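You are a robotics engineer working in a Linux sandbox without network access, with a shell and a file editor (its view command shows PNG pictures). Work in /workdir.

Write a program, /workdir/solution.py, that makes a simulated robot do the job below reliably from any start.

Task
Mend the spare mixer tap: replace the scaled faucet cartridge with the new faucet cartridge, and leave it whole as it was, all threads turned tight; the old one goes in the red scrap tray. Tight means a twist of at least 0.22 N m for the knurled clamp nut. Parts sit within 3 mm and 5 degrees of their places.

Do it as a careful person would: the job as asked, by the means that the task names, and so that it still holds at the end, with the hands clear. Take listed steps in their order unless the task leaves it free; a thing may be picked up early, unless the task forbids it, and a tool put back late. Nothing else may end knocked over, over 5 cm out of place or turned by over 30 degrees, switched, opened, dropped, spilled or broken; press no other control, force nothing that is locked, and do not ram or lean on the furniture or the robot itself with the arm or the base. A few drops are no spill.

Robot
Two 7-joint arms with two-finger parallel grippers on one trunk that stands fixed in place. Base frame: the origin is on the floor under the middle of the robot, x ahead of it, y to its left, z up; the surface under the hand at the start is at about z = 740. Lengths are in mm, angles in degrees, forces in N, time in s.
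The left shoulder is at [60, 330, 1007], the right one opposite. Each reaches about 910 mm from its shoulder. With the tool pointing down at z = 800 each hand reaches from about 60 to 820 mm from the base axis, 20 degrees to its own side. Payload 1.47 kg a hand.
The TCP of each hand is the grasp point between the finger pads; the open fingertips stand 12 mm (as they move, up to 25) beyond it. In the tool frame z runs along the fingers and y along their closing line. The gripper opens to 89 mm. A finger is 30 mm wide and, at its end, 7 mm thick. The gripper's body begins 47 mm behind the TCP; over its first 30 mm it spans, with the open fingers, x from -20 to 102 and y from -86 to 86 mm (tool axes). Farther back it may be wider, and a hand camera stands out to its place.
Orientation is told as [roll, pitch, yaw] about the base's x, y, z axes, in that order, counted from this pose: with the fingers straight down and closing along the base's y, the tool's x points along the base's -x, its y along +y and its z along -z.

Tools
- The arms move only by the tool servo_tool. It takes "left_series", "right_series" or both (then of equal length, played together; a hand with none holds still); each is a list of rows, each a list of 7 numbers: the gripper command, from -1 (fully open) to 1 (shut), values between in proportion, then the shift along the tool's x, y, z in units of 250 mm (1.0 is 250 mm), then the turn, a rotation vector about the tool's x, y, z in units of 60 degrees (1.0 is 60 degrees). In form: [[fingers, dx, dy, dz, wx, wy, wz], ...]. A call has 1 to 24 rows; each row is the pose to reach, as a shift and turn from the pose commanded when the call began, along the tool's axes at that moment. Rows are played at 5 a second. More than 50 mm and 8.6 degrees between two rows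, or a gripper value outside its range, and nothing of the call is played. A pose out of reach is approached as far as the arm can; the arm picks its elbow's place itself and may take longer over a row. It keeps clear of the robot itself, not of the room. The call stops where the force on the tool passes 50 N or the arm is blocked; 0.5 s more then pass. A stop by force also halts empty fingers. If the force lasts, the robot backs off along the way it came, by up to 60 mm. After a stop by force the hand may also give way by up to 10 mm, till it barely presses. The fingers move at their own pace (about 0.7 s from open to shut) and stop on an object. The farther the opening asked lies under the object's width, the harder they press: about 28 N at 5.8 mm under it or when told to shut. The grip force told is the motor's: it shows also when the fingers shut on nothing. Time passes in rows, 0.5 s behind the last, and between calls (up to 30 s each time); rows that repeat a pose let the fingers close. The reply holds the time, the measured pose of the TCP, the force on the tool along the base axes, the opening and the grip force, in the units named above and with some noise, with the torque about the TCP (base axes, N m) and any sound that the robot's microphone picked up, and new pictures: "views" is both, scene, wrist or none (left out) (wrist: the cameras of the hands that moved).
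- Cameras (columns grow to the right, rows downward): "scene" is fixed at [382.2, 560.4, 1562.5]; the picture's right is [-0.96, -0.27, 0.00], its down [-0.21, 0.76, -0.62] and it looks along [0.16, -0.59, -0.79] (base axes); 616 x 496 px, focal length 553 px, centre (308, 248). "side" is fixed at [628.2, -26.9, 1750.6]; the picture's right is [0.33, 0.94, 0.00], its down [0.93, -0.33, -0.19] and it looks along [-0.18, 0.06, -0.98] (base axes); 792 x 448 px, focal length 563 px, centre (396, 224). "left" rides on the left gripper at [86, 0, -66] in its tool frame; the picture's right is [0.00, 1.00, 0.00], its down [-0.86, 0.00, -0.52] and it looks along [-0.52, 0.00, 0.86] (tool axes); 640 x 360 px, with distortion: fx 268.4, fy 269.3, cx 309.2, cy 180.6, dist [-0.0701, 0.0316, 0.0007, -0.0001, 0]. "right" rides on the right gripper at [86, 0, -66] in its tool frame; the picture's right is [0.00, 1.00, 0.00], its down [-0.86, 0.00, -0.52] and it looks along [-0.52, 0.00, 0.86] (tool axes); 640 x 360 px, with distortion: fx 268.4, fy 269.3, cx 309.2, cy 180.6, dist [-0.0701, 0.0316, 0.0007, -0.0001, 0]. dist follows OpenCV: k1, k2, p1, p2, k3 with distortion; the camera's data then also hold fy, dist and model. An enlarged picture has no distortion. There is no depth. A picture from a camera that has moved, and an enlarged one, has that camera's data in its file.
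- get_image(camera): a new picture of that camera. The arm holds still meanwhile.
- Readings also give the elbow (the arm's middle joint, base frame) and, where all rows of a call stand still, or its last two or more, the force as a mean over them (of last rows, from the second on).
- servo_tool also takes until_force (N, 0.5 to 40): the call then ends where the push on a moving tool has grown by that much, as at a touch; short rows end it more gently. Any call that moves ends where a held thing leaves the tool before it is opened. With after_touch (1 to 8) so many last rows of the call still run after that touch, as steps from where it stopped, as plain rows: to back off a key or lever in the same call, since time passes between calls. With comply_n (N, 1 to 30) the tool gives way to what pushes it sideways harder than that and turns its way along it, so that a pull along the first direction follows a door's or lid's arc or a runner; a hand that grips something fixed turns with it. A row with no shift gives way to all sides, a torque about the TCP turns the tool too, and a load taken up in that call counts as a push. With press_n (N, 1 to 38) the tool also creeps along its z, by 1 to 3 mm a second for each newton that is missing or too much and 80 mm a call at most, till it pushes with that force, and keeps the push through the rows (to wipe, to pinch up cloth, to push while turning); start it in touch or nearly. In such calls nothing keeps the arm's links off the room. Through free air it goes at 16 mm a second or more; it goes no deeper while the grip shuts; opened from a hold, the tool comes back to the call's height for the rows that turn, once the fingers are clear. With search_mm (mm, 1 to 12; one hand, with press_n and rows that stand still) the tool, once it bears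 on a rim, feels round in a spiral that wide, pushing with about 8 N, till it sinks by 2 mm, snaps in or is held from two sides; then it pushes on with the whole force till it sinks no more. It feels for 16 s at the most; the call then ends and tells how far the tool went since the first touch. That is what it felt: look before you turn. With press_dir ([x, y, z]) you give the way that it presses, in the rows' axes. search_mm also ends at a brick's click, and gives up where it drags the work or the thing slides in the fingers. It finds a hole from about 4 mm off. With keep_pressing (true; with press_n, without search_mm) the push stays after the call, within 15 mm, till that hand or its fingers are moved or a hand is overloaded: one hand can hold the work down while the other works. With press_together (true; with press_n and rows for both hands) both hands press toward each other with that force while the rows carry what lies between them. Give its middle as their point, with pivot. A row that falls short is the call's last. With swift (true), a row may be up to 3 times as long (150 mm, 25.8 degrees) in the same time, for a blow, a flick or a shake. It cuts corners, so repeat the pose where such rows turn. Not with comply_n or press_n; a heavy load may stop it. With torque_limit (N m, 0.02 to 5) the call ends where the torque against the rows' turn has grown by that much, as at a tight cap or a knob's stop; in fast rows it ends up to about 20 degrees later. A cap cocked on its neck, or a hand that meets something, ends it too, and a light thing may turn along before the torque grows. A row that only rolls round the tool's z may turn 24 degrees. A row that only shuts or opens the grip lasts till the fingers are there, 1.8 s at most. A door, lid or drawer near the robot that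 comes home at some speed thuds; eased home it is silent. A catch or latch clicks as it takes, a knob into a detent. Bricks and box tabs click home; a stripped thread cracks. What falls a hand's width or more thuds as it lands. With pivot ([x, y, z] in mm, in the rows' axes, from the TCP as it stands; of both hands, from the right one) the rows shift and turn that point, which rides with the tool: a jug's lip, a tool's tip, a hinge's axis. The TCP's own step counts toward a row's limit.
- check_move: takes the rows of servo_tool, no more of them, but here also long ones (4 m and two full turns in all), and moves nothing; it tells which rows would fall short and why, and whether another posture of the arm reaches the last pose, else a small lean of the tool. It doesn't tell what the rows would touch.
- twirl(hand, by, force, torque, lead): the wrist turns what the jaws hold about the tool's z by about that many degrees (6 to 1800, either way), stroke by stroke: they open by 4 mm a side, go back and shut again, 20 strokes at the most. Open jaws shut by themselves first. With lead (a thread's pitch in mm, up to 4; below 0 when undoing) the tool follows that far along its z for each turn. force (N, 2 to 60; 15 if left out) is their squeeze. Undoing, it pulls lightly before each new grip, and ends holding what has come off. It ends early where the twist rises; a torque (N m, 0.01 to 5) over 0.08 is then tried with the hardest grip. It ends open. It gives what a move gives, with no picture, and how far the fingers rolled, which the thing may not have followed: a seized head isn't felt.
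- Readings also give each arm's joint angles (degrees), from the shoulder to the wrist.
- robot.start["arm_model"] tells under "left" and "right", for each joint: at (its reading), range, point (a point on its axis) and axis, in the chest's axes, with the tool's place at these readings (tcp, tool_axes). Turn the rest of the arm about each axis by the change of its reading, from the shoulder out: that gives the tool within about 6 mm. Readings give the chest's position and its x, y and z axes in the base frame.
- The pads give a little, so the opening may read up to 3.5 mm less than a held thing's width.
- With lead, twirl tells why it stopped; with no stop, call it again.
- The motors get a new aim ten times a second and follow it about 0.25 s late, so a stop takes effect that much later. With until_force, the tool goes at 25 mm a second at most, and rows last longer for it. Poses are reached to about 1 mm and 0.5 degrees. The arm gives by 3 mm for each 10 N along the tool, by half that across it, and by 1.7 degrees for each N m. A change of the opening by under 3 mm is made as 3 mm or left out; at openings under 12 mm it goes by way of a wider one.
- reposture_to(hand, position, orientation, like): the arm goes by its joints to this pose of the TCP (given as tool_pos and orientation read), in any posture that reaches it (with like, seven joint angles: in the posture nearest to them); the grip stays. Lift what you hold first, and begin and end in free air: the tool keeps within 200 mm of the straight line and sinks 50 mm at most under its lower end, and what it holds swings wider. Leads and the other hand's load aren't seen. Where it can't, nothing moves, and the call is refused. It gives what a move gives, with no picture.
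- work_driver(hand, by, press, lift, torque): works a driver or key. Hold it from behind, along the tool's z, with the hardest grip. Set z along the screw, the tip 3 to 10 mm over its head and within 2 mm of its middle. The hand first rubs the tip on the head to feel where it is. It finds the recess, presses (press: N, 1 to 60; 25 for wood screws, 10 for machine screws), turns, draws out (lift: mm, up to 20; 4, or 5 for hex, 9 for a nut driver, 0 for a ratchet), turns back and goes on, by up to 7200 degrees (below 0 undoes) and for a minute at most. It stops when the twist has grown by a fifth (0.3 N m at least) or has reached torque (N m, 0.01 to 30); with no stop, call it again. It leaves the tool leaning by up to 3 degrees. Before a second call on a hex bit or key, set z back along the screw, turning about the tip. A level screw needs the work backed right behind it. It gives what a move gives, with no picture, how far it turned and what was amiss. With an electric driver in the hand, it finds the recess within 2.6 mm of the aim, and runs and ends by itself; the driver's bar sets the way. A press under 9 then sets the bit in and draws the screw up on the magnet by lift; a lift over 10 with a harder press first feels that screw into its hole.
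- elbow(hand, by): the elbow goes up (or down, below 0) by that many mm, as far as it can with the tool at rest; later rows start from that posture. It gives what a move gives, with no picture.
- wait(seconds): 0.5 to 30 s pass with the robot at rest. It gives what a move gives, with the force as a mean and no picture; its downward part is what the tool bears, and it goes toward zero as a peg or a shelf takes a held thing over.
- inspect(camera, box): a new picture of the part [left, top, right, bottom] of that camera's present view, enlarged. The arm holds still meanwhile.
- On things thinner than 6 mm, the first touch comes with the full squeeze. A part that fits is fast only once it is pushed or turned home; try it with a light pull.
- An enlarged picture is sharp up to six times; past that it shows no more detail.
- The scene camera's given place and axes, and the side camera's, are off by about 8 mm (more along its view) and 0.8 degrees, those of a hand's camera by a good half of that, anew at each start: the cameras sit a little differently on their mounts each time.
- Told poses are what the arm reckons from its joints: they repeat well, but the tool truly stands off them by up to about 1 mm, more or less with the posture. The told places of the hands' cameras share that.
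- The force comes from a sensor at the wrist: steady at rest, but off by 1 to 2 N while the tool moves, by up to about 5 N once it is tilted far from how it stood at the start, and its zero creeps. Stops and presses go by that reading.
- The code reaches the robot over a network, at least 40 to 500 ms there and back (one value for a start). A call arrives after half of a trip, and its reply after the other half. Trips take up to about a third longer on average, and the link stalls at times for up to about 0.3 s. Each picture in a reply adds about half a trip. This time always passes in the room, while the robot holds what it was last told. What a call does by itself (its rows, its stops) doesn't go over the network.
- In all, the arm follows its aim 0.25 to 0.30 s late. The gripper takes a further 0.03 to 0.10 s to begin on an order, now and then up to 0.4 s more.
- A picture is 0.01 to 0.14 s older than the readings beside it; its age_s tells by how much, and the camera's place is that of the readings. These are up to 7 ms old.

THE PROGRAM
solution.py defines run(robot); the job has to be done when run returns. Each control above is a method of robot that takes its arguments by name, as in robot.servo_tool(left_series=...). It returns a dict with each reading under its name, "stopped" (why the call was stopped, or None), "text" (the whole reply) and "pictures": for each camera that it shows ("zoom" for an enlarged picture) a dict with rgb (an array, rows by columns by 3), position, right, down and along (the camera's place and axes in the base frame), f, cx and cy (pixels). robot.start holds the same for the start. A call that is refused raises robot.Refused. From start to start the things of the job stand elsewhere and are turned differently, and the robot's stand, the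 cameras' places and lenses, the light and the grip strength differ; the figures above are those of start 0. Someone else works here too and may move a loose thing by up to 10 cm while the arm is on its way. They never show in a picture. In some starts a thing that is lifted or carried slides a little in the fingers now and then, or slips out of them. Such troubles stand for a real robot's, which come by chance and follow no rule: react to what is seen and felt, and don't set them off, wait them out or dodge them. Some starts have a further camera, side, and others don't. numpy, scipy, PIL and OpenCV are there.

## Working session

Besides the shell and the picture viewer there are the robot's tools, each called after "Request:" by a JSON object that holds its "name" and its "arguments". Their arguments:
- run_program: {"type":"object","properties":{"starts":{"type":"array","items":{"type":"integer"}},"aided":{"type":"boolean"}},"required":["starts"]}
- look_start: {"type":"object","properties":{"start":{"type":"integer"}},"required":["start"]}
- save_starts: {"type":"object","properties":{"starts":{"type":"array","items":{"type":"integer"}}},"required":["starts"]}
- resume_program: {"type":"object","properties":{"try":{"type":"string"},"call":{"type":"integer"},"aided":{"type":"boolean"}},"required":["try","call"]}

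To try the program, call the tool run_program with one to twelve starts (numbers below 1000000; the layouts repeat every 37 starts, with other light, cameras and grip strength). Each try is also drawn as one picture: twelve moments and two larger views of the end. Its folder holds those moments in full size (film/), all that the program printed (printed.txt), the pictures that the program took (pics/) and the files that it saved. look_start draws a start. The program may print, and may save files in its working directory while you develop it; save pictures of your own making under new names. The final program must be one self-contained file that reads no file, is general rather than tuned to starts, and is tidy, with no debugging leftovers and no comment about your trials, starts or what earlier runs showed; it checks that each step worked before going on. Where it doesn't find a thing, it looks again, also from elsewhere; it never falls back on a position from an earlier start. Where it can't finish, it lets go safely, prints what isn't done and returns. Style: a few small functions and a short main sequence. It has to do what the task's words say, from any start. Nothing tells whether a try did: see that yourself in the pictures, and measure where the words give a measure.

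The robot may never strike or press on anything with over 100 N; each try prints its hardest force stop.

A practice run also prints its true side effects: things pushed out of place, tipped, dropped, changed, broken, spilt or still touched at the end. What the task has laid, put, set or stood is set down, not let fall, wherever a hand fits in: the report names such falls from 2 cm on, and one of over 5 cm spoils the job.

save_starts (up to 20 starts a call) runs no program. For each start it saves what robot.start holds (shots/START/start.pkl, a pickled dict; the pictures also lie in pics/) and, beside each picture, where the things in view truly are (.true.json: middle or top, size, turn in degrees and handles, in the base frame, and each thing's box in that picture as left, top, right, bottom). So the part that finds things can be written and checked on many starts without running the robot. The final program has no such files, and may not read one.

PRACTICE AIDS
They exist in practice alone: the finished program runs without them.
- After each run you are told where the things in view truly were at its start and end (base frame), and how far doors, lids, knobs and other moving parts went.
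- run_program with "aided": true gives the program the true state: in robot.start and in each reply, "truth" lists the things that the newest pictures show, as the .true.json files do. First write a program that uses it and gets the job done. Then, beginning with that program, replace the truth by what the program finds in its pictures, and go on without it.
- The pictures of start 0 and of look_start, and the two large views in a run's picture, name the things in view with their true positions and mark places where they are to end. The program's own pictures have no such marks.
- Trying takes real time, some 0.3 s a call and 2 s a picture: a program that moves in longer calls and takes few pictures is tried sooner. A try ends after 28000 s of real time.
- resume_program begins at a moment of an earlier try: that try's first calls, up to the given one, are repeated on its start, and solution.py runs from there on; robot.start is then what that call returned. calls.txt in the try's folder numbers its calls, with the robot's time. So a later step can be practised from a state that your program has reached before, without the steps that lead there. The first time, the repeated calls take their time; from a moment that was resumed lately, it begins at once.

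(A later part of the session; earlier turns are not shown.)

```bash
cd /workdir && sed -n 1,420p final.py
```

```text
"""Mend the spare mixer tap: strip it, scrap the old cartridge, fit the new one and build the tap up again.

Things are found by fitting their coloured outlines to the hand cameras' pictures. The last millimetres are felt.
Lengths are in mm, angles in degrees, forces in N.
"""
import itertools
from collections import namedtuple

import cv2
import numpy as np
from numpy.linalg import norm
from scipy.spatial.transform import Rotation

MAT = 748.0         # height of the work mat
CLEAR = 970.0       # at this height the hand and its load pass over the tap
REACH = 688.0       # from the shoulder, at that height
TIGHT = 0.40        # N m for the clamp nut, well over the 0.22 asked
STROKE = 300.0      # one turn of the wrist
PITCH = 1.5         # of the nut's thread
UP = np.array([0.0, 0.0, 1.0])


class Miss(Exception):
    """A try has failed, and another may work."""


class Stuck(Exception):
    """The job cannot go on."""


# ---------------------------------------------------------------------------------------------- geometry

def wrap(angle):
    return (angle + 180) % 360 - 180


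def turn(yaw, pitch=0.0, roll=0.0):
    return Rotation.from_euler('ZYX', [yaw, pitch, roll], degrees=True).as_matrix()


class Pose(namedtuple('Pose', 'at axes')):
    """A frame. A thing's z runs up its axis and its x along the spout, the handle or the key lug.
    A hand's z runs up its fingers and its x toward its camera."""

    @property
    def yaw(self):
        return np.degrees(np.arctan2(self.axes[1, 0], self.axes[0, 0]))

    @property
    def upright(self):
        """The cosine of its tilt: 1 the right way up, 0 on its side, -1 upside down."""
        return self.axes[2, 2]

    def place(self, points):
        return np.asarray(points) @ self.axes.T + self.at

    def local(self, points):
        return (np.asarray(points) - self.at) @ self.axes

    def then(self, other):
        return Pose(self.place(other.at), self.axes @ other.axes)

    def seen_from(self, other):
        return Pose(other.local(self.at), other.axes.T @ self.axes)

    def moved(self, way, yaw=0.0):
        return Pose(self.at + way, turn(yaw) @ self.axes)


def level(xy, z, yaw):
    return Pose(np.array([xy[0], xy[1], z], float), turn(yaw))


def axes_of(x, z):
    y = np.cross(z, x) / norm(np.cross(z, x))
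    return np.column_stack([np.cross(y, z), y, z])


def apart(a, b):
    return norm(np.subtract(a[:2], b[:2]))


def box(x, y, z):
    return np.array(list(itertools.product(x, y, z)), float)


def rings(*circles):
    """Points of circles round the z axis, each given as (radius, height)."""
    angles = np.radians(np.arange(0, 360, 15))
    return np.array([(r * np.cos(a), r * np.sin(a), z) for r, z in circles for a in angles])


def slab(x, y, z, radius):
    """A box with rounded upright edges."""
    corners = box((x[0] + radius, x[1] - radius), (y[0] + radius, y[1] - radius), z)
    return (corners[:, None] + rings((radius, 0))[::2]).reshape(-1, 3)


def bar(*sections):
    """A bar along x through sections, each given as (x, half width, bottom, top)."""
    return np.vstack([box([x], (-w, w), (low, high)) for x, w, low, high in sections])


def cartridge(body, top):
    return [(body, rings((17.5, 0), (17.5, 36))), (top, rings((11.5, 36), (11.5, 50))), (top, box((-5, 5), (-5, 5), (50, 72)))]


def fingertip(gap):
    """How far the fingertips stand beyond the TCP."""
    return np.interp(gap, [0, 22, 35, 47, 55, 70, 89], [24.5, 25.2, 24.8, 23.3, 22.1, 18.7, 12])


def fingers(gap):
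    """Points of both fingers in the hand's frame."""
    tip, across = -fingertip(gap), np.linspace(-16, 16, 4)
    layers = ((tip, 8), (tip + 12, 12), (tip + 25, 16), (25, 32), (50, 50))
    finger = np.vstack([box(across, np.linspace(gap / 2, gap / 2 + thick, 3), [z]) for z, thick in layers])
    return [finger, finger * [1, -1, 1]]


GRIPPER_BODY = np.vstack([box(np.linspace(-20, 102, 9), np.linspace(-86, 86, 12), (47, 62)),
                          box(np.linspace(-40, 115, 11), np.linspace(-86, 86, 12), (77, 110, 145))])

# Each thing as convex pieces with their colours; later pieces cover earlier ones.
SHAPES = {
    'mat': [('mat', slab((-160, 160), (-390, 390), [0], 12))],
    'tap': [('wood', slab((-50, 99), (-94.5, 94.5), (0, 20), 8)), ('any', slab((-27, 27), (-77, 77), (20, 26), 22)),
            ('any', rings((29, 26), (29, 140), (19, 168))), ('any', box((0, 122), (-18, 18), (60, 115))),
            ('any', box((0, 88), (-14, 14), (155, 173)))],
    'tray': [('red', slab((-53, 53), (-53, 53), (4, 25), 12))],
    'lever': [('wall', rings((17.5, 0), (15, 19))), ('metal', bar((10, 10, 12, 22), (53, 8.5, 19, 26))),
              ('metal', bar((53, 8.5, 19, 26), (83, 10, 25, 31))), ('metal', rings((15, 20), (12, 26)) - [2, 0, 0])],
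    'dome': [('wall', rings((27, 0), (27, 16))), ('metal', rings((27, 17), (24.5, 27), (15, 33))), ('hole', rings((11.5, 33)))],
    'nut': [('wall', rings((23.2, 0), (23.2, 14))), ('brass', rings((23.2, 14), (23.2, 16))), ('hole', rings((10.5, 15.5)))],
    'old': cartridge('khaki', 'khaki'),
    'new': cartridge('blue', 'white'),
}
LUG = box((17, 21), (-2.5, 2.5), (24, 31.5))

# width: between the jaws. grip: the TCP over the part's foot. seat: its foot over the mat when on the tap.
# height: its top over its foot. tips: the opening at which the fingertips feel that top.
# proud: how far it stands over its seat until it is pressed or screwed home. turns: the ways the jaws can lie.
Part = namedtuple('Part', 'width grip seat height tips proud turns')
PARTS = {
    'lever': Part(35, 26.5, 142, 26, 0, 1, (0, 180)),
    'dome': Part(54, 24.5, 104, 33, 24, 1, range(0, 360, 15)),
    'nut': Part(47, 25, 107, 16, 34, 4.5, range(0, 360, 15)),
    'old': Part(10, 77.5, 84, 72, 0, 0, range(0, 360, 90)),
    'new': Part(10, 77.5, 84, 72, 0, 0, range(0, 360, 90)),
}
# The ways a thing can lie, as (pitch, roll); the first is the right way up.
RESTS = {'mat': [(0, 0)], 'tap': [(0, 0)], 'tray': [(0, 0)], 'lever': [(20, 0), (183, 0), (0, 90), (0, -90)],
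         'dome': [(0, 0), (180, 0), (90, 0)], 'nut': [(0, 0), (180, 0), (90, 0)],
         'old': [(0, 0), (90, 0)], 'new': [(0, 0), (90, 0)]}
# Where to take a part that lies any other way, so that the other hand can take it by its top.
HOLDS = {'lever': (65, 0, 24.5), 'dome': (0, 0, 12), 'nut': (0, 0, 8), 'old': (0, 0, 16), 'new': (0, 0, 16)}


def points_of(name):
    return np.vstack([piece for _, piece in SHAPES[name]])


def pieces_of(name, pose):
    return [(colour, pose.place(piece)) for colour, piece in SHAPES[name]]


def middle_of(name):
    points = points_of(name)
    return (points.min(0) + points.max(0)) / 2 * [1, 1, name in PARTS]


def resting(name, xy, floor, axes):
    """The pose of a thing that lies on a level floor with its middle over xy."""
    middle = axes @ middle_of(name)
    lowest = (points_of(name) @ axes[2]).min() * (name in PARTS)
    return Pose(np.array([xy[0] - middle[0], xy[1] - middle[1], floor - lowest]), axes)


# ------------------------------------------------------------------------------------------------ vision

# Each colour as a band of log(red / blue), counted from the mat's value. Shadows leave this ratio as it is.
BANDS = {'mat': (-0.15, 0.15), 'metal': (0.2, 0.68), 'wood': (0.45, 1.35), 'brass': (1.0, 9), 'blue': (-9, -0.25),
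         'white': (0.12, 0.6), 'khaki': (0.25, 1.3), 'hole': (-9, 0.22), 'wall': (0.15, 1.2)}
# The least score at which a thing counts as found.
FOUND = {'mat': 0.4, 'tap': 0.62, 'tray': 0.5, 'lever': 0.52, 'dome': 0.48, 'nut': 0.4, 'old': 0.65, 'new': 0.4}


class View:
    """A picture as maps that tell, from -1 to 1, how well each pixel has each colour."""

    def __init__(self, picture, shift=0.0, tint=(0.0, 0.0)):
        lens = np.array([[picture['f'], 0, picture['cx']], [0, picture['fy'], picture['cy']], [0, 0, 1]])
        self.rgb = cv2.undistort(picture['rgb'], lens, np.array(picture['dist']))
        self.origin, self.focal = np.array(picture['position']) + shift, picture['f']
        self.matrix = lens @ np.array([picture['right'], picture['down'], picture['along']])
        logs = np.log(cv2.GaussianBlur(self.rgb.astype(np.float32), (0, 0), 0.8) + 6)
        self.warmth = logs[..., 0] - logs[..., 2] - tint[0]
        self.redness = logs[..., 0] - logs[..., 1] - tint[1]
        red, glare = np.clip((self.redness - 0.8) / 0.1, -1, 1), np.clip((logs[..., 0] - 5.44) / 0.06, -1, 1)
        self.maps = {colour: np.clip(np.minimum(self.warmth - low, high - self.warmth) / 0.08, -1, -red)
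                     for colour, (low, high) in BANDS.items()}
        self.maps.update({shiny: np.maximum(self.maps[shiny], np.minimum(glare, -red)) for shiny in ('metal', 'brass', 'white')})
        self.maps.update(red=red, any=red * np.nan, wall=np.clip(self.maps['wall'], 0, 0.5), mat=np.maximum(self.maps['mat'], red))
        self.seen = np.ones_like(red)

    def project(self, points):
        rays = (np.asarray(points) - self.origin) @ self.matrix.T
        return rays[..., :2] / np.maximum(rays[..., 2:], 5)

    def scale(self, point):
        """Pixels for each mm at a point."""
        return self.focal / norm(point - self.origin)

    def mask(self, points, margin=0, corner=(0, 0), shape=None):
        mask = np.zeros(shape or self.seen.shape, np.uint8)
        outline = cv2.convexHull(np.round((self.project(points) - corner) * 16).astype(np.int32))
        cv2.fillConvexPoly(mask, outline, 1, shift=4)
        if margin:
            cv2.polylines(mask, [outline], True, 1, 2 * margin, shift=4)
        return mask > 0

    def hide(self, points):
        self.seen[self.mask(points, 2)] = 0

    def match(self, pieces, rim=3.0):
        """How well coloured pieces, and a rim of other colour round them, agree with the picture: from -1 to 1."""
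        points = np.vstack([piece for _, piece in pieces])
        pixels, margin = self.project(points), max(2, round(rim * self.scale(points.mean(0))))
        low = np.maximum(pixels.min(0) - margin, 0).astype(int)
        high = np.minimum(pixels.max(0) + margin + 2, self.seen.shape[::-1]).astype(int)
        if (high - low).min() < 4:
            return -1.0
        window = np.s_[low[1]:high[1], low[0]:high[0]]
        agreement = np.full(self.seen[window].shape, np.nan, np.float32)
        for sign, grown in ((-1, margin), (1, 0)):
            for colour, piece in pieces:
                np.copyto(agreement, sign * self.maps[colour][window], where=self.mask(piece, grown, low, agreement.shape))
        in_picture = min(1, 2 * np.prod(high - low) / np.prod(np.ptp(pixels, axis=0) + 2 * margin))
        return float(np.nansum(agreement * self.seen[window]) / max(1, np.isfinite(agreement).sum()) * in_picture)


def climb(score, steps, start=(0, 0, 0)):
    """Pattern search for the highest score. Gives the place and the score."""
    best, top = np.array(start, float), score(start)
    ways = [sign * way for way in np.diag(steps) if way.any() for sign in (1, -1)]
    for size in 0.5 ** np.arange(6):
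        gained = True
        while gained:
            gained = False
            for way in ways:
                value = score(best + size * way)
                if value > top:
                    best, top, gained = best + size * way, value, True
    return best, top


def best_of(fits):
    return max(fits, key=lambda fit: fit[1], default=(None, -1))


def is_round(name, axes):
    return name in ('nut', 'dome', 'new') and abs(axes[2, 2]) > 0.9


def refine(view, name, pose, step=2.0):
    """Slide and turn a pose till it fits the picture best. Gives the pose and its score."""
    arm = pose.axes @ middle_of(name)

    def tried(change):
        return pose.moved([change[0], change[1], 0] + arm - turn(change[2]) @ arm, change[2])
    steps = [step, step, 0 if is_round(name, pose.axes) else min(8, 4 * step)]
    change, score = climb(lambda change: view.match(pieces_of(name, tried(change))), steps)
    return tried(change), score


def search(view, name, floor, rests):
    """Try a thing, in some ways to lie, wherever the picture shows its colour. Gives the best pose and its score."""
    step = {'mat': 80, 'tap': 30, 'tray': 25}.get(name, 12)
    colour = next(colour for colour, _ in SHAPES[name] if colour != 'wall')
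    shown, height, places = view.maps[colour] * view.seen > 0, middle_of(name)[2], []
    for xy in box(np.arange(300, 850, step), np.arange(-600, 500, step), [0])[:, :2]:
        if floor(xy):
            middle = np.array([*xy, floor(xy) + height])
            (u, v), r = view.project(middle).astype(int), int(1.4 * step * view.scale(middle)) + 1
            if shown[max(v - r, 0):max(v + r, 0), max(u - r, 0):max(u + r, 0)].sum() > r * r / 2:
                places.append(xy)
    fits = []
    for rest in rests:
        yaws = [0] if is_round(name, turn(0, *rest)) else range(0, 360, 20)
        rough = []
        for axes in [turn(yaw, *rest) for yaw in yaws]:
            poses = [resting(name, xy, floor(xy), axes) for xy in places]
            rough += sorted(((view.match(pieces_of(name, pose), step / 3), pose) for pose in poses), key=lambda fit: -fit[0])[:2]
        fits += [refine(view, name, pose, step / 3) for _, pose in sorted(rough, key=lambda fit: -fit[0])[:8]]
    return best_of(fits)


def mat_tint(view):
    """The colour of the mat, which is the coolest large surface on the table."""
    pixels = view.project(box(range(330, 820, 10), range(-600, 450, 10), [MAT])).astype(int)
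    u, v = pixels[((pixels > 0) & (pixels < view.seen.shape[::-1])).all(1)].T
    mat = abs(view.warmth[v, u] - np.percentile(view.warmth[v, u], 20)) < 0.1
    return np.median(view.warmth[v, u][mat]), np.median(view.redness[v, u][mat])


def camera_shift(view, pose):
    """How far a hand's camera sits from its told place, from where the wide open fingertips show."""
    light = view.rgb.max(2).astype(np.float32)
    black, bright = np.percentile(light[-len(light) // 5:], 15), np.percentile(light, 60)
    view.maps['dark'] = np.clip(1 - 2.5 * (light - black) / (bright - black), -1, 1)
    tips = [[('any', box((-19, 19), (side * 41, side * 56), (2, 10))), ('dark', box((-15, 15), (side * 44.45, side * 51.45), (-12, 2)))]
            for side in (1, -1)]

    def score(shift):
        return sum(view.match([(colour, pose.place(piece - shift)) for colour, piece in tip], 2.5) for tip in tips)
    starts = sorted(box(*[range(-15, 16, 5)] * 3), key=score)[-8:]
    return best_of(climb(score, [2, 2, 2], start) for start in starts)[0]


# ------------------------------------------------------------------------------------------------ motion

class Hand:
    """An arm with its gripper and its camera. load names the part that it holds, and grasp is its pose on that part."""

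    def __init__(self, robot, side):
        self.robot, self.side, self.sign = robot, side, 1 if side == 'left' else -1
        self.shoulder = np.array([60.0, 330.0 * self.sign])
        self.load = self.grasp = self.other = None
        self.opening, self.width, self.heard, self.cramped = 89, 0, '', False
        self.read(robot.start)
        plain = View(robot.start['pictures'][side])
        self.tint, self.camera = mat_tint(plain), camera_shift(plain, self.pose)
        self.first_view = self.view(robot.start)

    def read(self, reply):
        roll, pitch, yaw = reply[self.side + '_orientation']
        self.pose = Pose(np.array(reply[self.side + '_tool_pos'], float), turn(yaw + 180, -pitch, -roll))
        self.force, self.twist = np.array(reply[self.side + '_force']), reply[self.side + '_moment'][2]
        self.gap, self.joints = reply[self.side + '_finger_gap'], reply[self.side + '_joint angles']
        self.heard += ''.join(line for line in reply.get('text', '').splitlines() if 'heard' in line)

    def view(self, reply=None):
        """A picture from the hand's camera, less what the fingers and their load cover."""
        reply = reply or self.robot.get_image(camera=self.side)
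        view = View(reply['pictures'][self.side], self.pose.axes @ self.camera, self.tint)
        for points in fingers(self.gap):
            view.hide(self.pose.place(points))
        if self.load:
            view.hide(self.pose.place(self.grasp.local(points_of(self.load))))
        return view

    def bearing(self, at):
        return np.degrees(np.arctan2(at[1] - self.shoulder[1], at[0] - self.shoulder[0]))

    def wrist(self, pose):
        return wrap(pose.yaw - self.bearing(pose.at))

    def reaches(self, pose):
        centre = pose.place(247 * UP)
        return abs(self.wrist(pose)) < 170 and np.hypot(apart(centre, self.shoulder) - 76, centre[2] - 1007) < 646

    def over(self, at, yaw=None):
        """The highest pose of use over a place. Unless a yaw is asked, the camera is on the shoulder's side."""
        height = 760 + np.sqrt(max(646 ** 2 - (apart(at, self.shoulder) - 76) ** 2, 0))
        return level(at, min(height, CLEAR), self.bearing(at) - 150 * self.sign if yaw is None else yaw)

    def play(self, rows, **options):
        """Run rows of shifts and turns in the hand's frame. Gives why the call stopped, if it did."""
        rows = np.array(rows, float) / [250, -250, -250, 60, -60, -60]
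        series = [[1 - self.opening / 44.5, *row] for row in rows.tolist()]
        reply = self.robot.servo_tool(**{self.side + '_series': series}, **options)
        self.read(reply)
        stopped = reply['stopped'] or ''
        if self.load and (self.gap < self.width - 4 or 'left the tool' in stopped):
            self.load = None
            raise Miss('the fingers are empty')
        return '' if 'left the tool' in stopped else stopped

    def jaws(self, opening):
        if opening != self.opening:
            self.opening = opening
            self.play([[0] * 6])

    def open_for(self, width):
        self.width = width
        self.jaws(width + 26)

    def shut(self, name):
        """Shut on a part, and give way to it if it pushes from the side."""
        free = self.force
        self.jaws(0)
        if abs(self.gap - self.width) > 4.5:
            self.let_go()
            raise Miss('the grip is not right')
        self.load = name
        for _ in range(2):
            push = (self.force - free) @ self.pose.axes[:, 1]
            if abs(push) > 2:
                self.play([[0, 0.25 * push, 0, 0, 0, 0]] * 2)

    def let_go(self):
        self.load = None
        self.open_for(self.width)

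    def back_off(self, by):
        self.play([[0, 0, by * share, 0, 0, 0] for share in (0.5, 1)])

    def laying(self, at, floor):
        """The pose in which the load is set down at a place."""
        tipped = turn(0, *RESTS[self.load][0]) if self.grasp.upright > 0.8 else np.eye(3)
        return resting(self.load, at, floor, self.over(at).axes @ self.grasp.axes.T @ tipped)

    def press(self, force, rows=10, **options):
        return self.play([[0] * 6] * rows, press_n=force, **options)

    def stroke(self, by, rise=0.0, pace=23.5, **options):
        """Roll about the hand's own axis, anticlockwise from above."""
        count = max(1, int(np.ceil(abs(by) / pace)))
        return self.play(np.outer(np.arange(1, count + 1) / count, [0, 0, rise, 0, 0, by]), **options)
```

```bash
cd /workdir && sed -n 420,1000p final.py
```

```text
    def feel(self, at, force=4):
        """Creep to a place, unless something is in the way. Tells whether it was."""
        way = self.pose.local(at)
        count = int(np.clip(np.ceil(norm(way) / 4), 1, 24))
        return bool(self.play(np.outer(np.arange(1, count + 1) / count, [*way, 0, 0, 0]), until_force=force))

    def move(self, target, within=1.2):
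        """Go straight to a pose. The wrist turns the way that keeps it in its range."""
        for _ in range(4):
            here = self.pose
            start, end = (Rotation.from_matrix(pose.axes).as_euler('ZYX', degrees=True) for pose in (here, target))
            swing = end - start
            swing[0] = self.wrist(target) - self.wrist(here) + self.bearing(target.at) - self.bearing(here.at)
            if norm(target.at - here.at) < within and norm(swing) < 0.7 * within:
                return
            count = int(1.5 * max(norm(target.at - here.at) / 48, abs(swing).sum() / 8.2)) + 1
            steps = np.linspace(0, 1, min(count, 23) + 1)[1:]
            rows = [[*here.local(target.at) * s, *Rotation.from_matrix(here.axes.T @ turn(*start + swing * s)).as_rotvec(degrees=True)]
                    for s in (3 * steps ** 2 - 2 * steps ** 3) * min(1, 23 / count)]
            if self.play(rows + rows[-1:]):
                raise Miss('the hand met something')
        if norm(target.at - self.pose.at) > within + 3:
            self.cramped = True
            raise Miss('the arm fell short')

    def swing_to(self, target, like):
        """Go to a pose in free air by the joints, into the posture nearest to the one given."""
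        yaw, pitch, roll = Rotation.from_matrix(target.axes).as_euler('ZYX', degrees=True).tolist()
        try:
            self.read(self.robot.reposture_to(hand=self.side, position=target.at.tolist(), like=[float(a) for a in like],
                                              orientation=[-roll, -pitch, wrap(yaw - 180)]))
        except self.robot.Refused as refusal:
            raise Miss(f'the arm cannot get there: {refusal}')

    def unfold(self, toward):
        """Bring the arm, high over the bench, into the posture with the upper arm leaning forward."""
        bearing = -self.sign * np.clip(-self.sign * self.bearing(toward), -10, 45)
        high = level(self.shoulder + 560 * turn(bearing)[:2, 0], 1050, bearing - 150 * self.sign)
        self.cramped = False
        self.swing_to(high, [-self.sign * bearing, 20, 0, 80, 0, 80, -150])

    def rise(self):
        """Get clear of the bench, with the fingers pointing down."""
        top = self.over(self.pose.at, self.pose.yaw)
        if self.pose.upright < 0.5:
            self.back_off(90)
            self.unfold(self.shoulder + [500, 0])
        elif self.pose.at[2] < top.at[2] - 6:
            self.move(top, 6)

    def park(self):
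        home = level((300, 420 * self.sign), 1020, 180 + 45 * self.sign)
        if apart(self.pose.at, home.at) > 30:
            self.rise()
            self.move(home, 15)

    def travel(self, target, within=1.2):
        """Go to a pose: up, across and down, with the other hand out of the way."""
        self.other.park()
        top = self.over(target.at, target.yaw)
        swing = self.wrist(top) - self.wrist(self.pose)
        if apart(self.pose.at, top.at) > 10 or abs(swing) > 20 or self.cramped or self.pose.upright < 0.5:
            self.rise()
            if self.cramped or (self.joints[1] < 0 and apart(top.at, self.shoulder) > 500):
                self.unfold(top.at)
            swing = self.wrist(top) - self.wrist(self.pose)
            if abs(swing) > 45:
                self.stroke(swing)
            self.move(top, 6)
        self.move(target, within)


# --------------------------------------------------------------------------------------------- the bench

class Bench:
    """The two hands, and what is known of the things before them."""

    def __init__(self, robot):
        self.hands = right, left = Hand(robot, 'right'), Hand(robot, 'left')
        right.other, left.other = left, right
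        self.worker, self.eye = None, right                 # the hand that works at the tap, and the one that looks
        self.poses = {}                                     # of the things that stand loose
        self.on_tap = {'lever', 'dome', 'nut', 'old'}
        self.fallen = set()                                 # the parts that were lost, and may lie any way up
        self.seated = {}                                    # for each seat, the height felt before the tap was stripped

    def covers(self, name, at):
        outline, local = SHAPES[name][0][1][:, :2], self.poses[name].local([at[0], at[1], MAT])[:2]
        return bool((local > outline.min(0)).all() and (local < outline.max(0)).all())

    def floor(self, name, at):
        """The height at which a thing would lie at a place, or None where it is not sought."""
        if name != 'mat' and not self.covers('mat', at):
            return None
        under = [rise for other, rise in (('tap', 20), ('tray', 4)) if name in PARTS and self.covers(other, at)]
        return MAT + sum(under)

    def screen(self, view, name):
        """Blank out of a view what could be taken for a part: the table and the other things."""
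        view.seen *= view.mask(self.poses['mat'].place(points_of('mat')))
        for other, pose in self.poses.items():
            for colour, piece in pieces_of(other, pose):
                if other != name and colour not in ('mat', 'red') and (colour != 'wood' or name == 'old'):
                    view.hide(piece)

    def spot(self, views, name):
        """Find a thing in some views: where it was, or else anywhere. Tells whether it shows."""
        for view in views:
            if name in PARTS:
                self.screen(view, name)
        pose, score = best_of(refine(view, name, self.poses[name]) for view in views if name in self.poses)
        if score < FOUND[name] + 0.1 or name in self.fallen:
            rests = RESTS[name] if name in self.fallen else RESTS[name][:1]
            pose, score = best_of([(pose, score)] + [search(view, name, lambda at: self.floor(name, at), rests) for view in views])
        if score > FOUND[name]:
            self.poses[name] = pose
        return score > FOUND[name]

    def look(self, name, at):
        """Look for a thing from over a place, or from as near to it as a hand gets."""
        if name == 'tap' and self.worker:
            self.eye = self.worker
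        elif apart(at, self.eye.shoulder) > max(REACH + 10, apart(at, self.eye.other.shoulder)):
            self.eye = self.eye.other
        hand = self.eye
        way = np.subtract(at[:2], hand.shoulder)
        hand.travel(hand.over(hand.shoulder + way * min(1, REACH / norm(way))), 6)
        return self.spot([hand.view()], name)

    def locate(self, name):
        """Find a thing and see it from above. If it is not at its last place, look from all over the bench."""
        last = self.poses[name].at if name in self.poses else self.eye.pose.at
        places = sorted(box((460, 640), range(-400, 401, 200), [0]), key=lambda at: apart(at, last))
        if name in PARTS and name not in self.poses:
            self.fallen.add(name)
        for at in [last] + places:
            if self.look(name, at) and (apart(self.poses[name].at, at) < 30 or self.look(name, self.poses[name].at)):
                self.on_tap.discard(name)
                return self.poses[name]
        if name in PARTS:
            self.poses.pop(name, None)
            self.on_tap |= self.fallen & {name}
        raise Miss(f'cannot see the {name}')

    def verify(self, view, name, within):
        """Find a part in a view from close by. It has to be about where it was."""
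        self.screen(view, name)
        pose, score = refine(view, name, self.poses[name])
        if score < 0.25 or apart(pose.at, self.poses[name].at) > within:
            raise Miss('it is not where it was')
        self.poses[name] = pose
        return pose

    def room(self, points, but=None, floor=MAT):
        """The least distance from points to the things on the bench, and to the leaflet that leans behind it."""
        least = (self.poses['mat'].at[0] + 160 + 0.55 * (points[:, 2] - 740) - points[:, 0]).min()
        for name, pose in self.poses.items():
            frame = level(pose.at, 0, pose.yaw)
            local = frame.local(points)
            for _, piece in pieces_of(name, pose):
                low, high = frame.local(piece).min(0), frame.local(piece).max(0)
                if name != but and high[2] > floor + 1:
                    outside = np.maximum((low - local) * [1, 1, 0], local - high).clip(0)
                    least = min(least, norm(outside, axis=1).min())
        return least

    def elbow_room(self, hand, name, pose, width):
        """The room that a hand has at a pose with its fingers open round a part; none if it cannot get there."""
        points = pose.place(np.vstack([GRIPPER_BODY, *fingers(width + 26)]))
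        return self.room(points, name, self.floor(name, pose.at) or MAT) if hand.reaches(pose) else 0

    def free_spot(self, hand, users):
        """A pose on the mat for a hand's load: clear of all else, in reach of its users, and near the tap.
        The little ground that both hands reach is kept for passing things between them."""
        name, choices = hand.load, []
        for x, y, _ in box(range(-110, 111, 20), range(-320, 321, 20), [0]):
            at = self.poses['mat'].place([x, y, 0])
            if all(420 < apart(at, user.shoulder) < REACH - 10 for user in users) and apart(at, hand.pose.at) > 90:
                pose = hand.laying(at, MAT)
                room = min(self.room(np.vstack([pose.place(points_of(name)), pose.at + rings((50, 5), (25, 5))])),
                           self.elbow_room(hand, name, pose.then(hand.grasp), hand.width), 120 - abs(x), 35)
                shared = apart(at, hand.other.shoulder) < REACH + 40
                choices += [(pose, room - 0.03 * apart(at, self.poses['tap'].at) - 15 * shared)] * bool(room > 5)
        if not choices:
            raise Stuck('there is no free place on the mat')
        return best_of(choices)[0]

    def seat(self, name):
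        """A part's pose on the tap. A cartridge's key lug points away from the spout."""
        return self.poses['tap'].then(level((0, 0), PARTS[name].seat, 180 * (name in ('old', 'new'))))


# ------------------------------------------------------------------------------------- handling the parts

def grip(hand, name, grasp, quarter=0):
    """Shut on a part. A first grip and a quarter turn to a second one bring its axis onto the hand's."""
    hand.shut(name)
    if quarter:
        hand.let_go()
        hand.stroke(quarter)
        hand.shut(name)
    hand.grasp = grasp.then(level((0, 0), 0, quarter))


def find_lug(bench, hand):
    """Turn the hand over the new cartridge till its key lug shows, and take the cartridge's yaw from that."""
    for by in (0, 100, 200, 300):
        pose = bench.poses['new']
        high = hand.over(pose.at)
        eye = level(pose.at, min(pose.at[2] + 160, high.at[2]), high.yaw + by * hand.sign)
        if bench.elbow_room(hand, 'new', eye, 10) < 10:
            eye = hand.over(pose.at, eye.yaw)
        hand.travel(eye, 6)
        view = hand.view()
        pose = refine(view, 'new', pose)[0]
        turned = [pose._replace(axes=turn(eye.yaw + off)) for off in range(-60, 61)]
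        pose, score = best_of((pose, view.match([('white', pose.place(LUG))], 2)) for pose in turned)
        if score > 0.42:
            bench.poses['new'] = pose
            return
    raise Miss('cannot see the key lug')


def grasps(name, pose):
    """The poses of a hand on a part as it lies, and the width between the jaws."""
    part = PARTS[name]
    if pose.upright > 0.8:
        return [level((0, 0), part.grip, by) for by in part.turns], part.width
    width = {'lever': 19 if pose.upright < -0.8 else 7, 'old': 35, 'new': 35}.get(name, part.width)
    hold, floor = pose.place(HOLDS[name]), pose.place(points_of(name))[:, 2].min()
    x, y, _ = pose.axes[:, 0 if name == 'lever' or pose.upright < -0.8 else 2]
    yaws = np.degrees(np.arctan2(y, x)) + np.array(part.turns if pose.upright < -0.8 else (0, 180))
    return [level(hold, max(hold[2] - 7, floor + 1.5) + fingertip(width), yaw).seen_from(pose) for yaw in yaws], width


def hinders(name, grasp):
    """Whether the camera of a hand that holds a part the wrong way would be in the other hand's way."""
    return grasp.upright < 0.8 and (grasp.axes[0, 0] < 0 if name == 'lever' else grasp.axes[2, 0] > 0.8)


def turned_over(bench, hand, view, name):
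    """Tell whether a part that lies flat is the other way up than it looked, and put its pose right.
    The lever has two coloured dots on top, and fingertips sink into an upturned nut or dome."""
    pose, part, start = bench.poses[name], PARTS[name], hand.pose
    if name in ('old', 'new') or abs(pose.upright) < 0.8:
        return False
    middle = pose.place(middle_of(name))
    floor = bench.floor(name, middle) or MAT
    if name == 'lever':
        right_way = np.ptp(view.warmth[view.mask(pose.place(rings((8, part.height * (pose.upright > 0)))))]) > 0.5
    else:
        hand.jaws(0)
        right_way = hand.feel([*middle[:2], floor + part.height + fingertip(0) - 8])
        hand.move(start, 3)
    if right_way == (pose.upright > 0):
        return False
    bench.poses[name] = resting(name, middle, floor, turn(pose.yaw + 180, *RESTS[name][not right_way]))
    return True


def pick_up(bench, hand, name, sure=False):
    """Take a loose part, looking at it again on the way down."""
    if name == 'new' and bench.poses[name].upright > 0.8:
        find_lug(bench, hand)
    pose = bench.poses[name]
    choices, width = grasps(name, pose)

    def room(grasp, by=0):
        return bench.elbow_room(hand, name, pose.then(grasp).moved(0, by), width)

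    def swing(grasp, by=0):
        return hand.wrist(pose.then(grasp).moved(0, by)) - hand.wrist(hand.pose)
    grasp = max(choices, key=lambda grasp: min(room(grasp), 20) - 0.02 * abs(swing(grasp)) - 12 * hinders(name, grasp))
    if room(grasp) < 4:
        raise Miss('there is no room for the hand')
    quarters = [q for q in (90, -90) if len(choices) > 2 and abs(swing(grasp, q) - swing(grasp)) < 100
                and min(room(grasp, q / 2), room(grasp, q)) > 8]
    hand.open_for(width)
    hand.travel(pose.then(grasp).moved(45 * UP), 3)
    view = hand.view()
    target = bench.verify(view, name, 15).then(grasp)
    if name in bench.fallen and not sure and turned_over(bench, hand, view, name):
        return pick_up(bench, hand, name, True)
    hand.open_for(width)
    hand.move(target.moved(45 * UP), 2)
    if hand.feel(target.at, 5) and hand.pose.at[2] > target.at[2] + 3:
        raise Miss('the fingers met something')
    hand.move(bench.verify(hand.view(), name, 6).then(grasp))
    grip(hand, name, grasp, *quarters[:1])
    del bench.poses[name]


def put_down(bench, hand, pose):
    """Set a hand's load down by feel."""
    name, target, bench.eye = hand.load, pose.then(hand.grasp), hand
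    hand.travel(target.moved(min(70, hand.over(target.at).at[2] - target.at[2]) * UP), 3)
    if not hand.feel(target.at - 15 * UP) or hand.pose.at[2] > target.at[2] + 24:
        raise Miss('the place is not as it looked')
    hand.let_go()
    bench.poses[name] = pose
    bench.locate(name)


def hand_over(bench, giver):
    """Turn a part that is held the wrong way so that its top faces the other hand, which takes it from there."""
    name, taker, held = giver.load, giver.other, giver.grasp
    ahead, side, top = turn(0, 5).T * [[1], [taker.sign], [1]]
    axes = axes_of(top, side) @ axes_of(held.axes[:, 0 if held.upright < -0.8 else 2], UP).T
    pose = Pose(np.array([bench.poses['mat'].at[0] - 40, 0, 1090]), axes)
    target = Pose(pose.place(PARTS[name].grip * UP), axes_of(-axes[:, 0] if name == 'lever' else ahead, side))
    sideways = [0, 10, 10, 118, 92, 80, -40]
    giver.rise()
    giver.unfold(pose.at)
    giver.swing_to(pose.then(held), sideways if held.upright < -0.8 else giver.joints[:6] + [-40])
    taker.open_for(PARTS[name].width)
    taker.swing_to(target.moved(110 * side), sideways)
    if taker.feel(target.at, 5) and norm(taker.pose.at - target.at) > 16:
        raise Miss('the other hand met something')
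    taker.shut(name)
    taker.grasp = target.seen_from(pose)
    giver.let_go()
    giver.back_off(60)


def hover(bench):
    """Bring the worker over the tap. Where the fingers felt its axis is kept, unless the picture shows it moved."""
    felt = bench.poses['tap'].at
    if apart(bench.locate('tap').at, felt) < 5:
        bench.poses['tap'] = bench.poses['tap']._replace(at=felt)


def feel_top(bench, name):
    """Touch a part on the tap with the fingertips. Gives how far it stands over its seat."""
    hand, part = bench.worker, PARTS[name]
    hover(bench)
    seat = bench.seat(name)
    top = seat.place((part.height + fingertip(part.tips)) * UP)
    along_spout = [hand.over(top, seat.yaw + by) for by in (0, 180)]
    hand.jaws(part.tips)
    hand.travel(min(along_spout, key=lambda pose: abs(hand.wrist(pose) + 120 * hand.sign)))
    seated = top + bench.seated.get(part.seat, -1) * UP
    hand.feel(seated - 7 * UP)
    if hand.pose.at[2] < seated[2] - 2.2:
        bench.on_tap.discard(name)
        raise Miss('it is not on the tap')
    return hand.pose.at[2] - top[2]


def regrip(bench, wrist):
    """Let the nut go, turn the wrist to an angle and take the nut again."""
    hand = bench.worker
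    height = hand.pose.at[2]
    hand.let_go()
    hand.stroke(wrist - hand.wrist(hand.pose))
    hand.move(level(bench.poses['tap'].at, height, hand.pose.yaw))
    hand.shut('nut')


def unscrew(bench, risen):
    """Undo the nut stroke by stroke, till it follows a light pull."""
    hand, lead = bench.worker, PITCH * STROKE / 360
    for _ in range(9):
        if risen > PARTS['nut'].proud:
            height = hand.pose.at[2]
            hand.play([[0, 0, 3, 0, 0, 0]] * 3)
            if hand.pose.at[2] > height + 1.5 and hand.force[2] > -2.5:
                return
            hand.play([[0, 0, -3, 0, 0, 0]])
        regrip(bench, -STROKE / 2)
        hand.stroke(STROKE, lead)
        risen += lead
    hand.let_go()
    raise Miss('it does not come undone')


def take_off(bench, name):
    """Take the topmost part off the tap."""
    hand, part = bench.worker, PARTS[name]
    height = feel_top(bench, name)
    seated = bench.seated.setdefault(part.seat, height)
    hand.back_off(4)
    hand.open_for(part.width)
    seat = bench.seat(name).moved(height * UP)
    if hand.feel(seat.place(part.grip * UP), 5) and hand.pose.at[2] > seat.at[2] + part.grip + 3:
        raise Miss('the fingers met something')
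    quarter = 0 if name == 'lever' else -90 * np.sign(hand.wrist(hand.pose))
    grip(hand, name, level((0, 0), part.grip, hand.pose.yaw - seat.yaw), quarter)
    if quarter:
        bench.poses['tap'].at[:2] = hand.pose.at[:2]
    if name == 'nut':
        unscrew(bench, height - seated)
    start = hand.pose.at
    if hand.feel(start + min(40, CLEAR - start[2]) * UP, 25) or hand.force[2] < -5:
        hand.feel(start, 25)
        hand.let_go()
        raise Miss('it does not come off')
    bench.on_tap.discard(name)


def set_on(bench, name, attempt):
    """Lower the worker's load onto its seat. Where it meets a rim, feel for the way in. Then let go."""
    hand, part, seat = bench.worker, PARTS[name], bench.seat(name)
    if name in ('nut', 'dome'):
        seat = level(seat.at, seat.at[2], hand.over(seat.at).yaw - hand.grasp.yaw)
    nudge = (0, 0, 0, 0, 3, -3)[attempt % 6]
    target = seat.then(hand.grasp).then(level((nudge, 0), 0, nudge))
    hand.travel(hand.over(target.at, target.yaw))
    hand.heard = ''
    if not hand.feel(target.at - 10 * UP):
        raise Miss('the tap is not there')
    home, caught = target.at[2] + part.proud + 3, name in ('nut', 'dome')
    if hand.pose.at[2] > home:
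        hand.press(8, 5)
    for _ in range(2):
        height = hand.pose.at[2]
        if height > home:
            caught |= 'held from two sides' in hand.press(8, 3, search_mm=6)
        if hand.pose.at[2] > height - 3:
            break
    if hand.pose.at[2] > home + 20 * caught:
        raise Miss('it does not go on')
    hand.let_go()
    bench.on_tap.add(name)


def tighten(hand):
    """Turn on by small steps while the twist on the resting wrist grows. Tells whether it is enough."""
    for step in range(16):
        hand.play([[0, 0, 0, 0, 0, -2.5]] * 4)
        if hand.twist > TIGHT or (step > 2 and hand.twist < 0.08) or hand.wrist(hand.pose) < -165:
            break
    return hand.twist > 0.75 * TIGHT


def screw_on(bench, height):
    """Run the nut down stroke by stroke, slowly on the last half turn, and tighten it."""
    hand, turned = bench.worker, 0
    hand.back_off(4)
    hand.open_for(PARTS['nut'].width)
    hand.feel(bench.seat('nut').place((height + PARTS['nut'].grip) * UP), 5)
    thread = 360 * PARTS['nut'].proud / PITCH
    for _ in range(16):
        if not hand.load or hand.wrist(hand.pose) < 10 - STROKE / 2:
            regrip(bench, STROKE / 2)
        start = hand.wrist(hand.pose)
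        by = start + STROKE / 2
        if not turned:
            stopped = hand.stroke(-by, press_n=4)
        elif turned + by < thread - 120:
            stopped = hand.stroke(-by, -PITCH * by / 360, torque_limit=0.5)
        else:
            stopped = hand.stroke(-min(by, 150), -PITCH * min(by, 150) / 360, 6.5, torque_limit=0.15)
        if stopped and tighten(hand):
            return hand.let_go()
        turned += start - hand.wrist(hand.pose)
    hand.let_go()
    raise Miss('it does not get tight')


def press_home(hand):
    """Push a part down with the fingertips till it is heard to snap in."""
    for force in (26, 34):
        hand.press(force)
        hand.back_off(force)
        if 'snap' in hand.heard:
            return
    raise Miss('it does not snap in')


def lay_aside(bench, name, users):
    """See that a part lies on the mat, if it is on the tap or in a hand."""
    if name in bench.on_tap:
        take_off(bench, name)
    for hand in bench.hands:
        if hand.load == name:
            put_down(bench, hand, bench.free_spot(hand, {hand, *users}))


def fetch(bench, hand, name):
    """Get a loose part into a hand, the right way up. The other hand helps where it lies out of reach or the wrong way."""
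    for _ in range(5):
        bench.eye = hand
        bench.locate(name)
        finder = bench.eye
        pick_up(bench, finder, name)
        if finder.grasp.upright < 0.8 and not hinders(name, finder.grasp):
            hand_over(bench, finder)
        elif finder.grasp.upright > 0.8 and finder is hand:
            return
        lay_aside(bench, name, [hand])
    raise Miss('cannot get hold of it')


# ------------------------------------------------------------------------------------------------- steps

def survey(bench, name, attempt):
    """Find a thing in the first pictures, or look round for it."""
    if attempt or not bench.spot([hand.first_view for hand in bench.hands], name):
        bench.locate(name)


def choose_worker(bench, name, attempt):
    """The right hand works at the tap, unless that is at the end of its reach."""
    bench.eye = min(bench.hands, key=lambda hand: max(apart(bench.poses['tap'].at, hand.shoulder), REACH - 25))
    bench.locate('tap')
    bench.worker = bench.eye


def remove(bench, name, attempt):
    lay_aside(bench, name, [])
    if name not in bench.poses:
        bench.locate(name)


def scrap(bench, name, attempt):
    hand = min(bench.hands, key=lambda hand: apart(bench.poses['tray'].at, hand.shoulder))
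    if apart(bench.poses['tray'].at, bench.worker.shoulder) < REACH:
        hand = bench.worker
    if name in bench.on_tap:
        take_off(bench, name)
    if hand.load != name or hand.grasp.upright < 0.8:
        lay_aside(bench, name, [hand])
        if attempt and bench.covers('tray', bench.locate(name).place(middle_of(name))):
            return
        fetch(bench, hand, name)
    bench.eye = hand
    put_down(bench, hand, hand.laying(bench.locate('tray').at, MAT + 4))
    if not bench.covers('tray', bench.poses[name].at):
        raise Miss('it is not in the tray')


def fit(bench, name, attempt):
    hand, part = bench.worker, PARTS[name]
    seated = bench.seated[part.seat]
    if name not in bench.on_tap or attempt % 2 == 0:
        lay_aside(bench, name, [hand])
        if attempt and name in bench.poses:
            hover(bench)
        fetch(bench, hand, name)
        set_on(bench, name, attempt)
    height = feel_top(bench, name)
    if name != 'new' and height < seated + part.proud + 4:
        if name == 'nut':
            screw_on(bench, height)
        else:
            press_home(hand)
        height = feel_top(bench, name)
    if abs(height - seated) > 2.2:
        raise Miss('it is not down on its seat')


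def persist(bench, step, name):
    for attempt in range(8):
        try:
            return step(bench, name, attempt)
        except Miss as miss:
            print(f'{step.__name__} {name}: {miss}')
    raise Stuck('eight tries have failed')


def withdraw(bench):
    """Set down whatever is held, and take the hands away."""
    for hand in sorted(bench.hands, key=lambda hand: not hand.load):
        try:
            if hand.load:
                put_down(bench, hand, bench.free_spot(hand, [hand]))
            hand.park()
        except (Miss, Stuck, hand.robot.Refused) as trouble:
            print(f'the {hand.side} hand could not withdraw: {trouble}')


def run(robot):
    bench = Bench(robot)
    steps = [(survey, 'mat'), (survey, 'tap'), (survey, 'tray'), (survey, 'new'), (choose_worker, 'tap'),
             (remove, 'lever'), (remove, 'dome'), (remove, 'nut'), (scrap, 'old'),
             (fit, 'new'), (fit, 'nut'), (fit, 'dome'), (fit, 'lever')]
    try:
        while steps:
            persist(bench, *steps[0])
            steps.pop(0)
```

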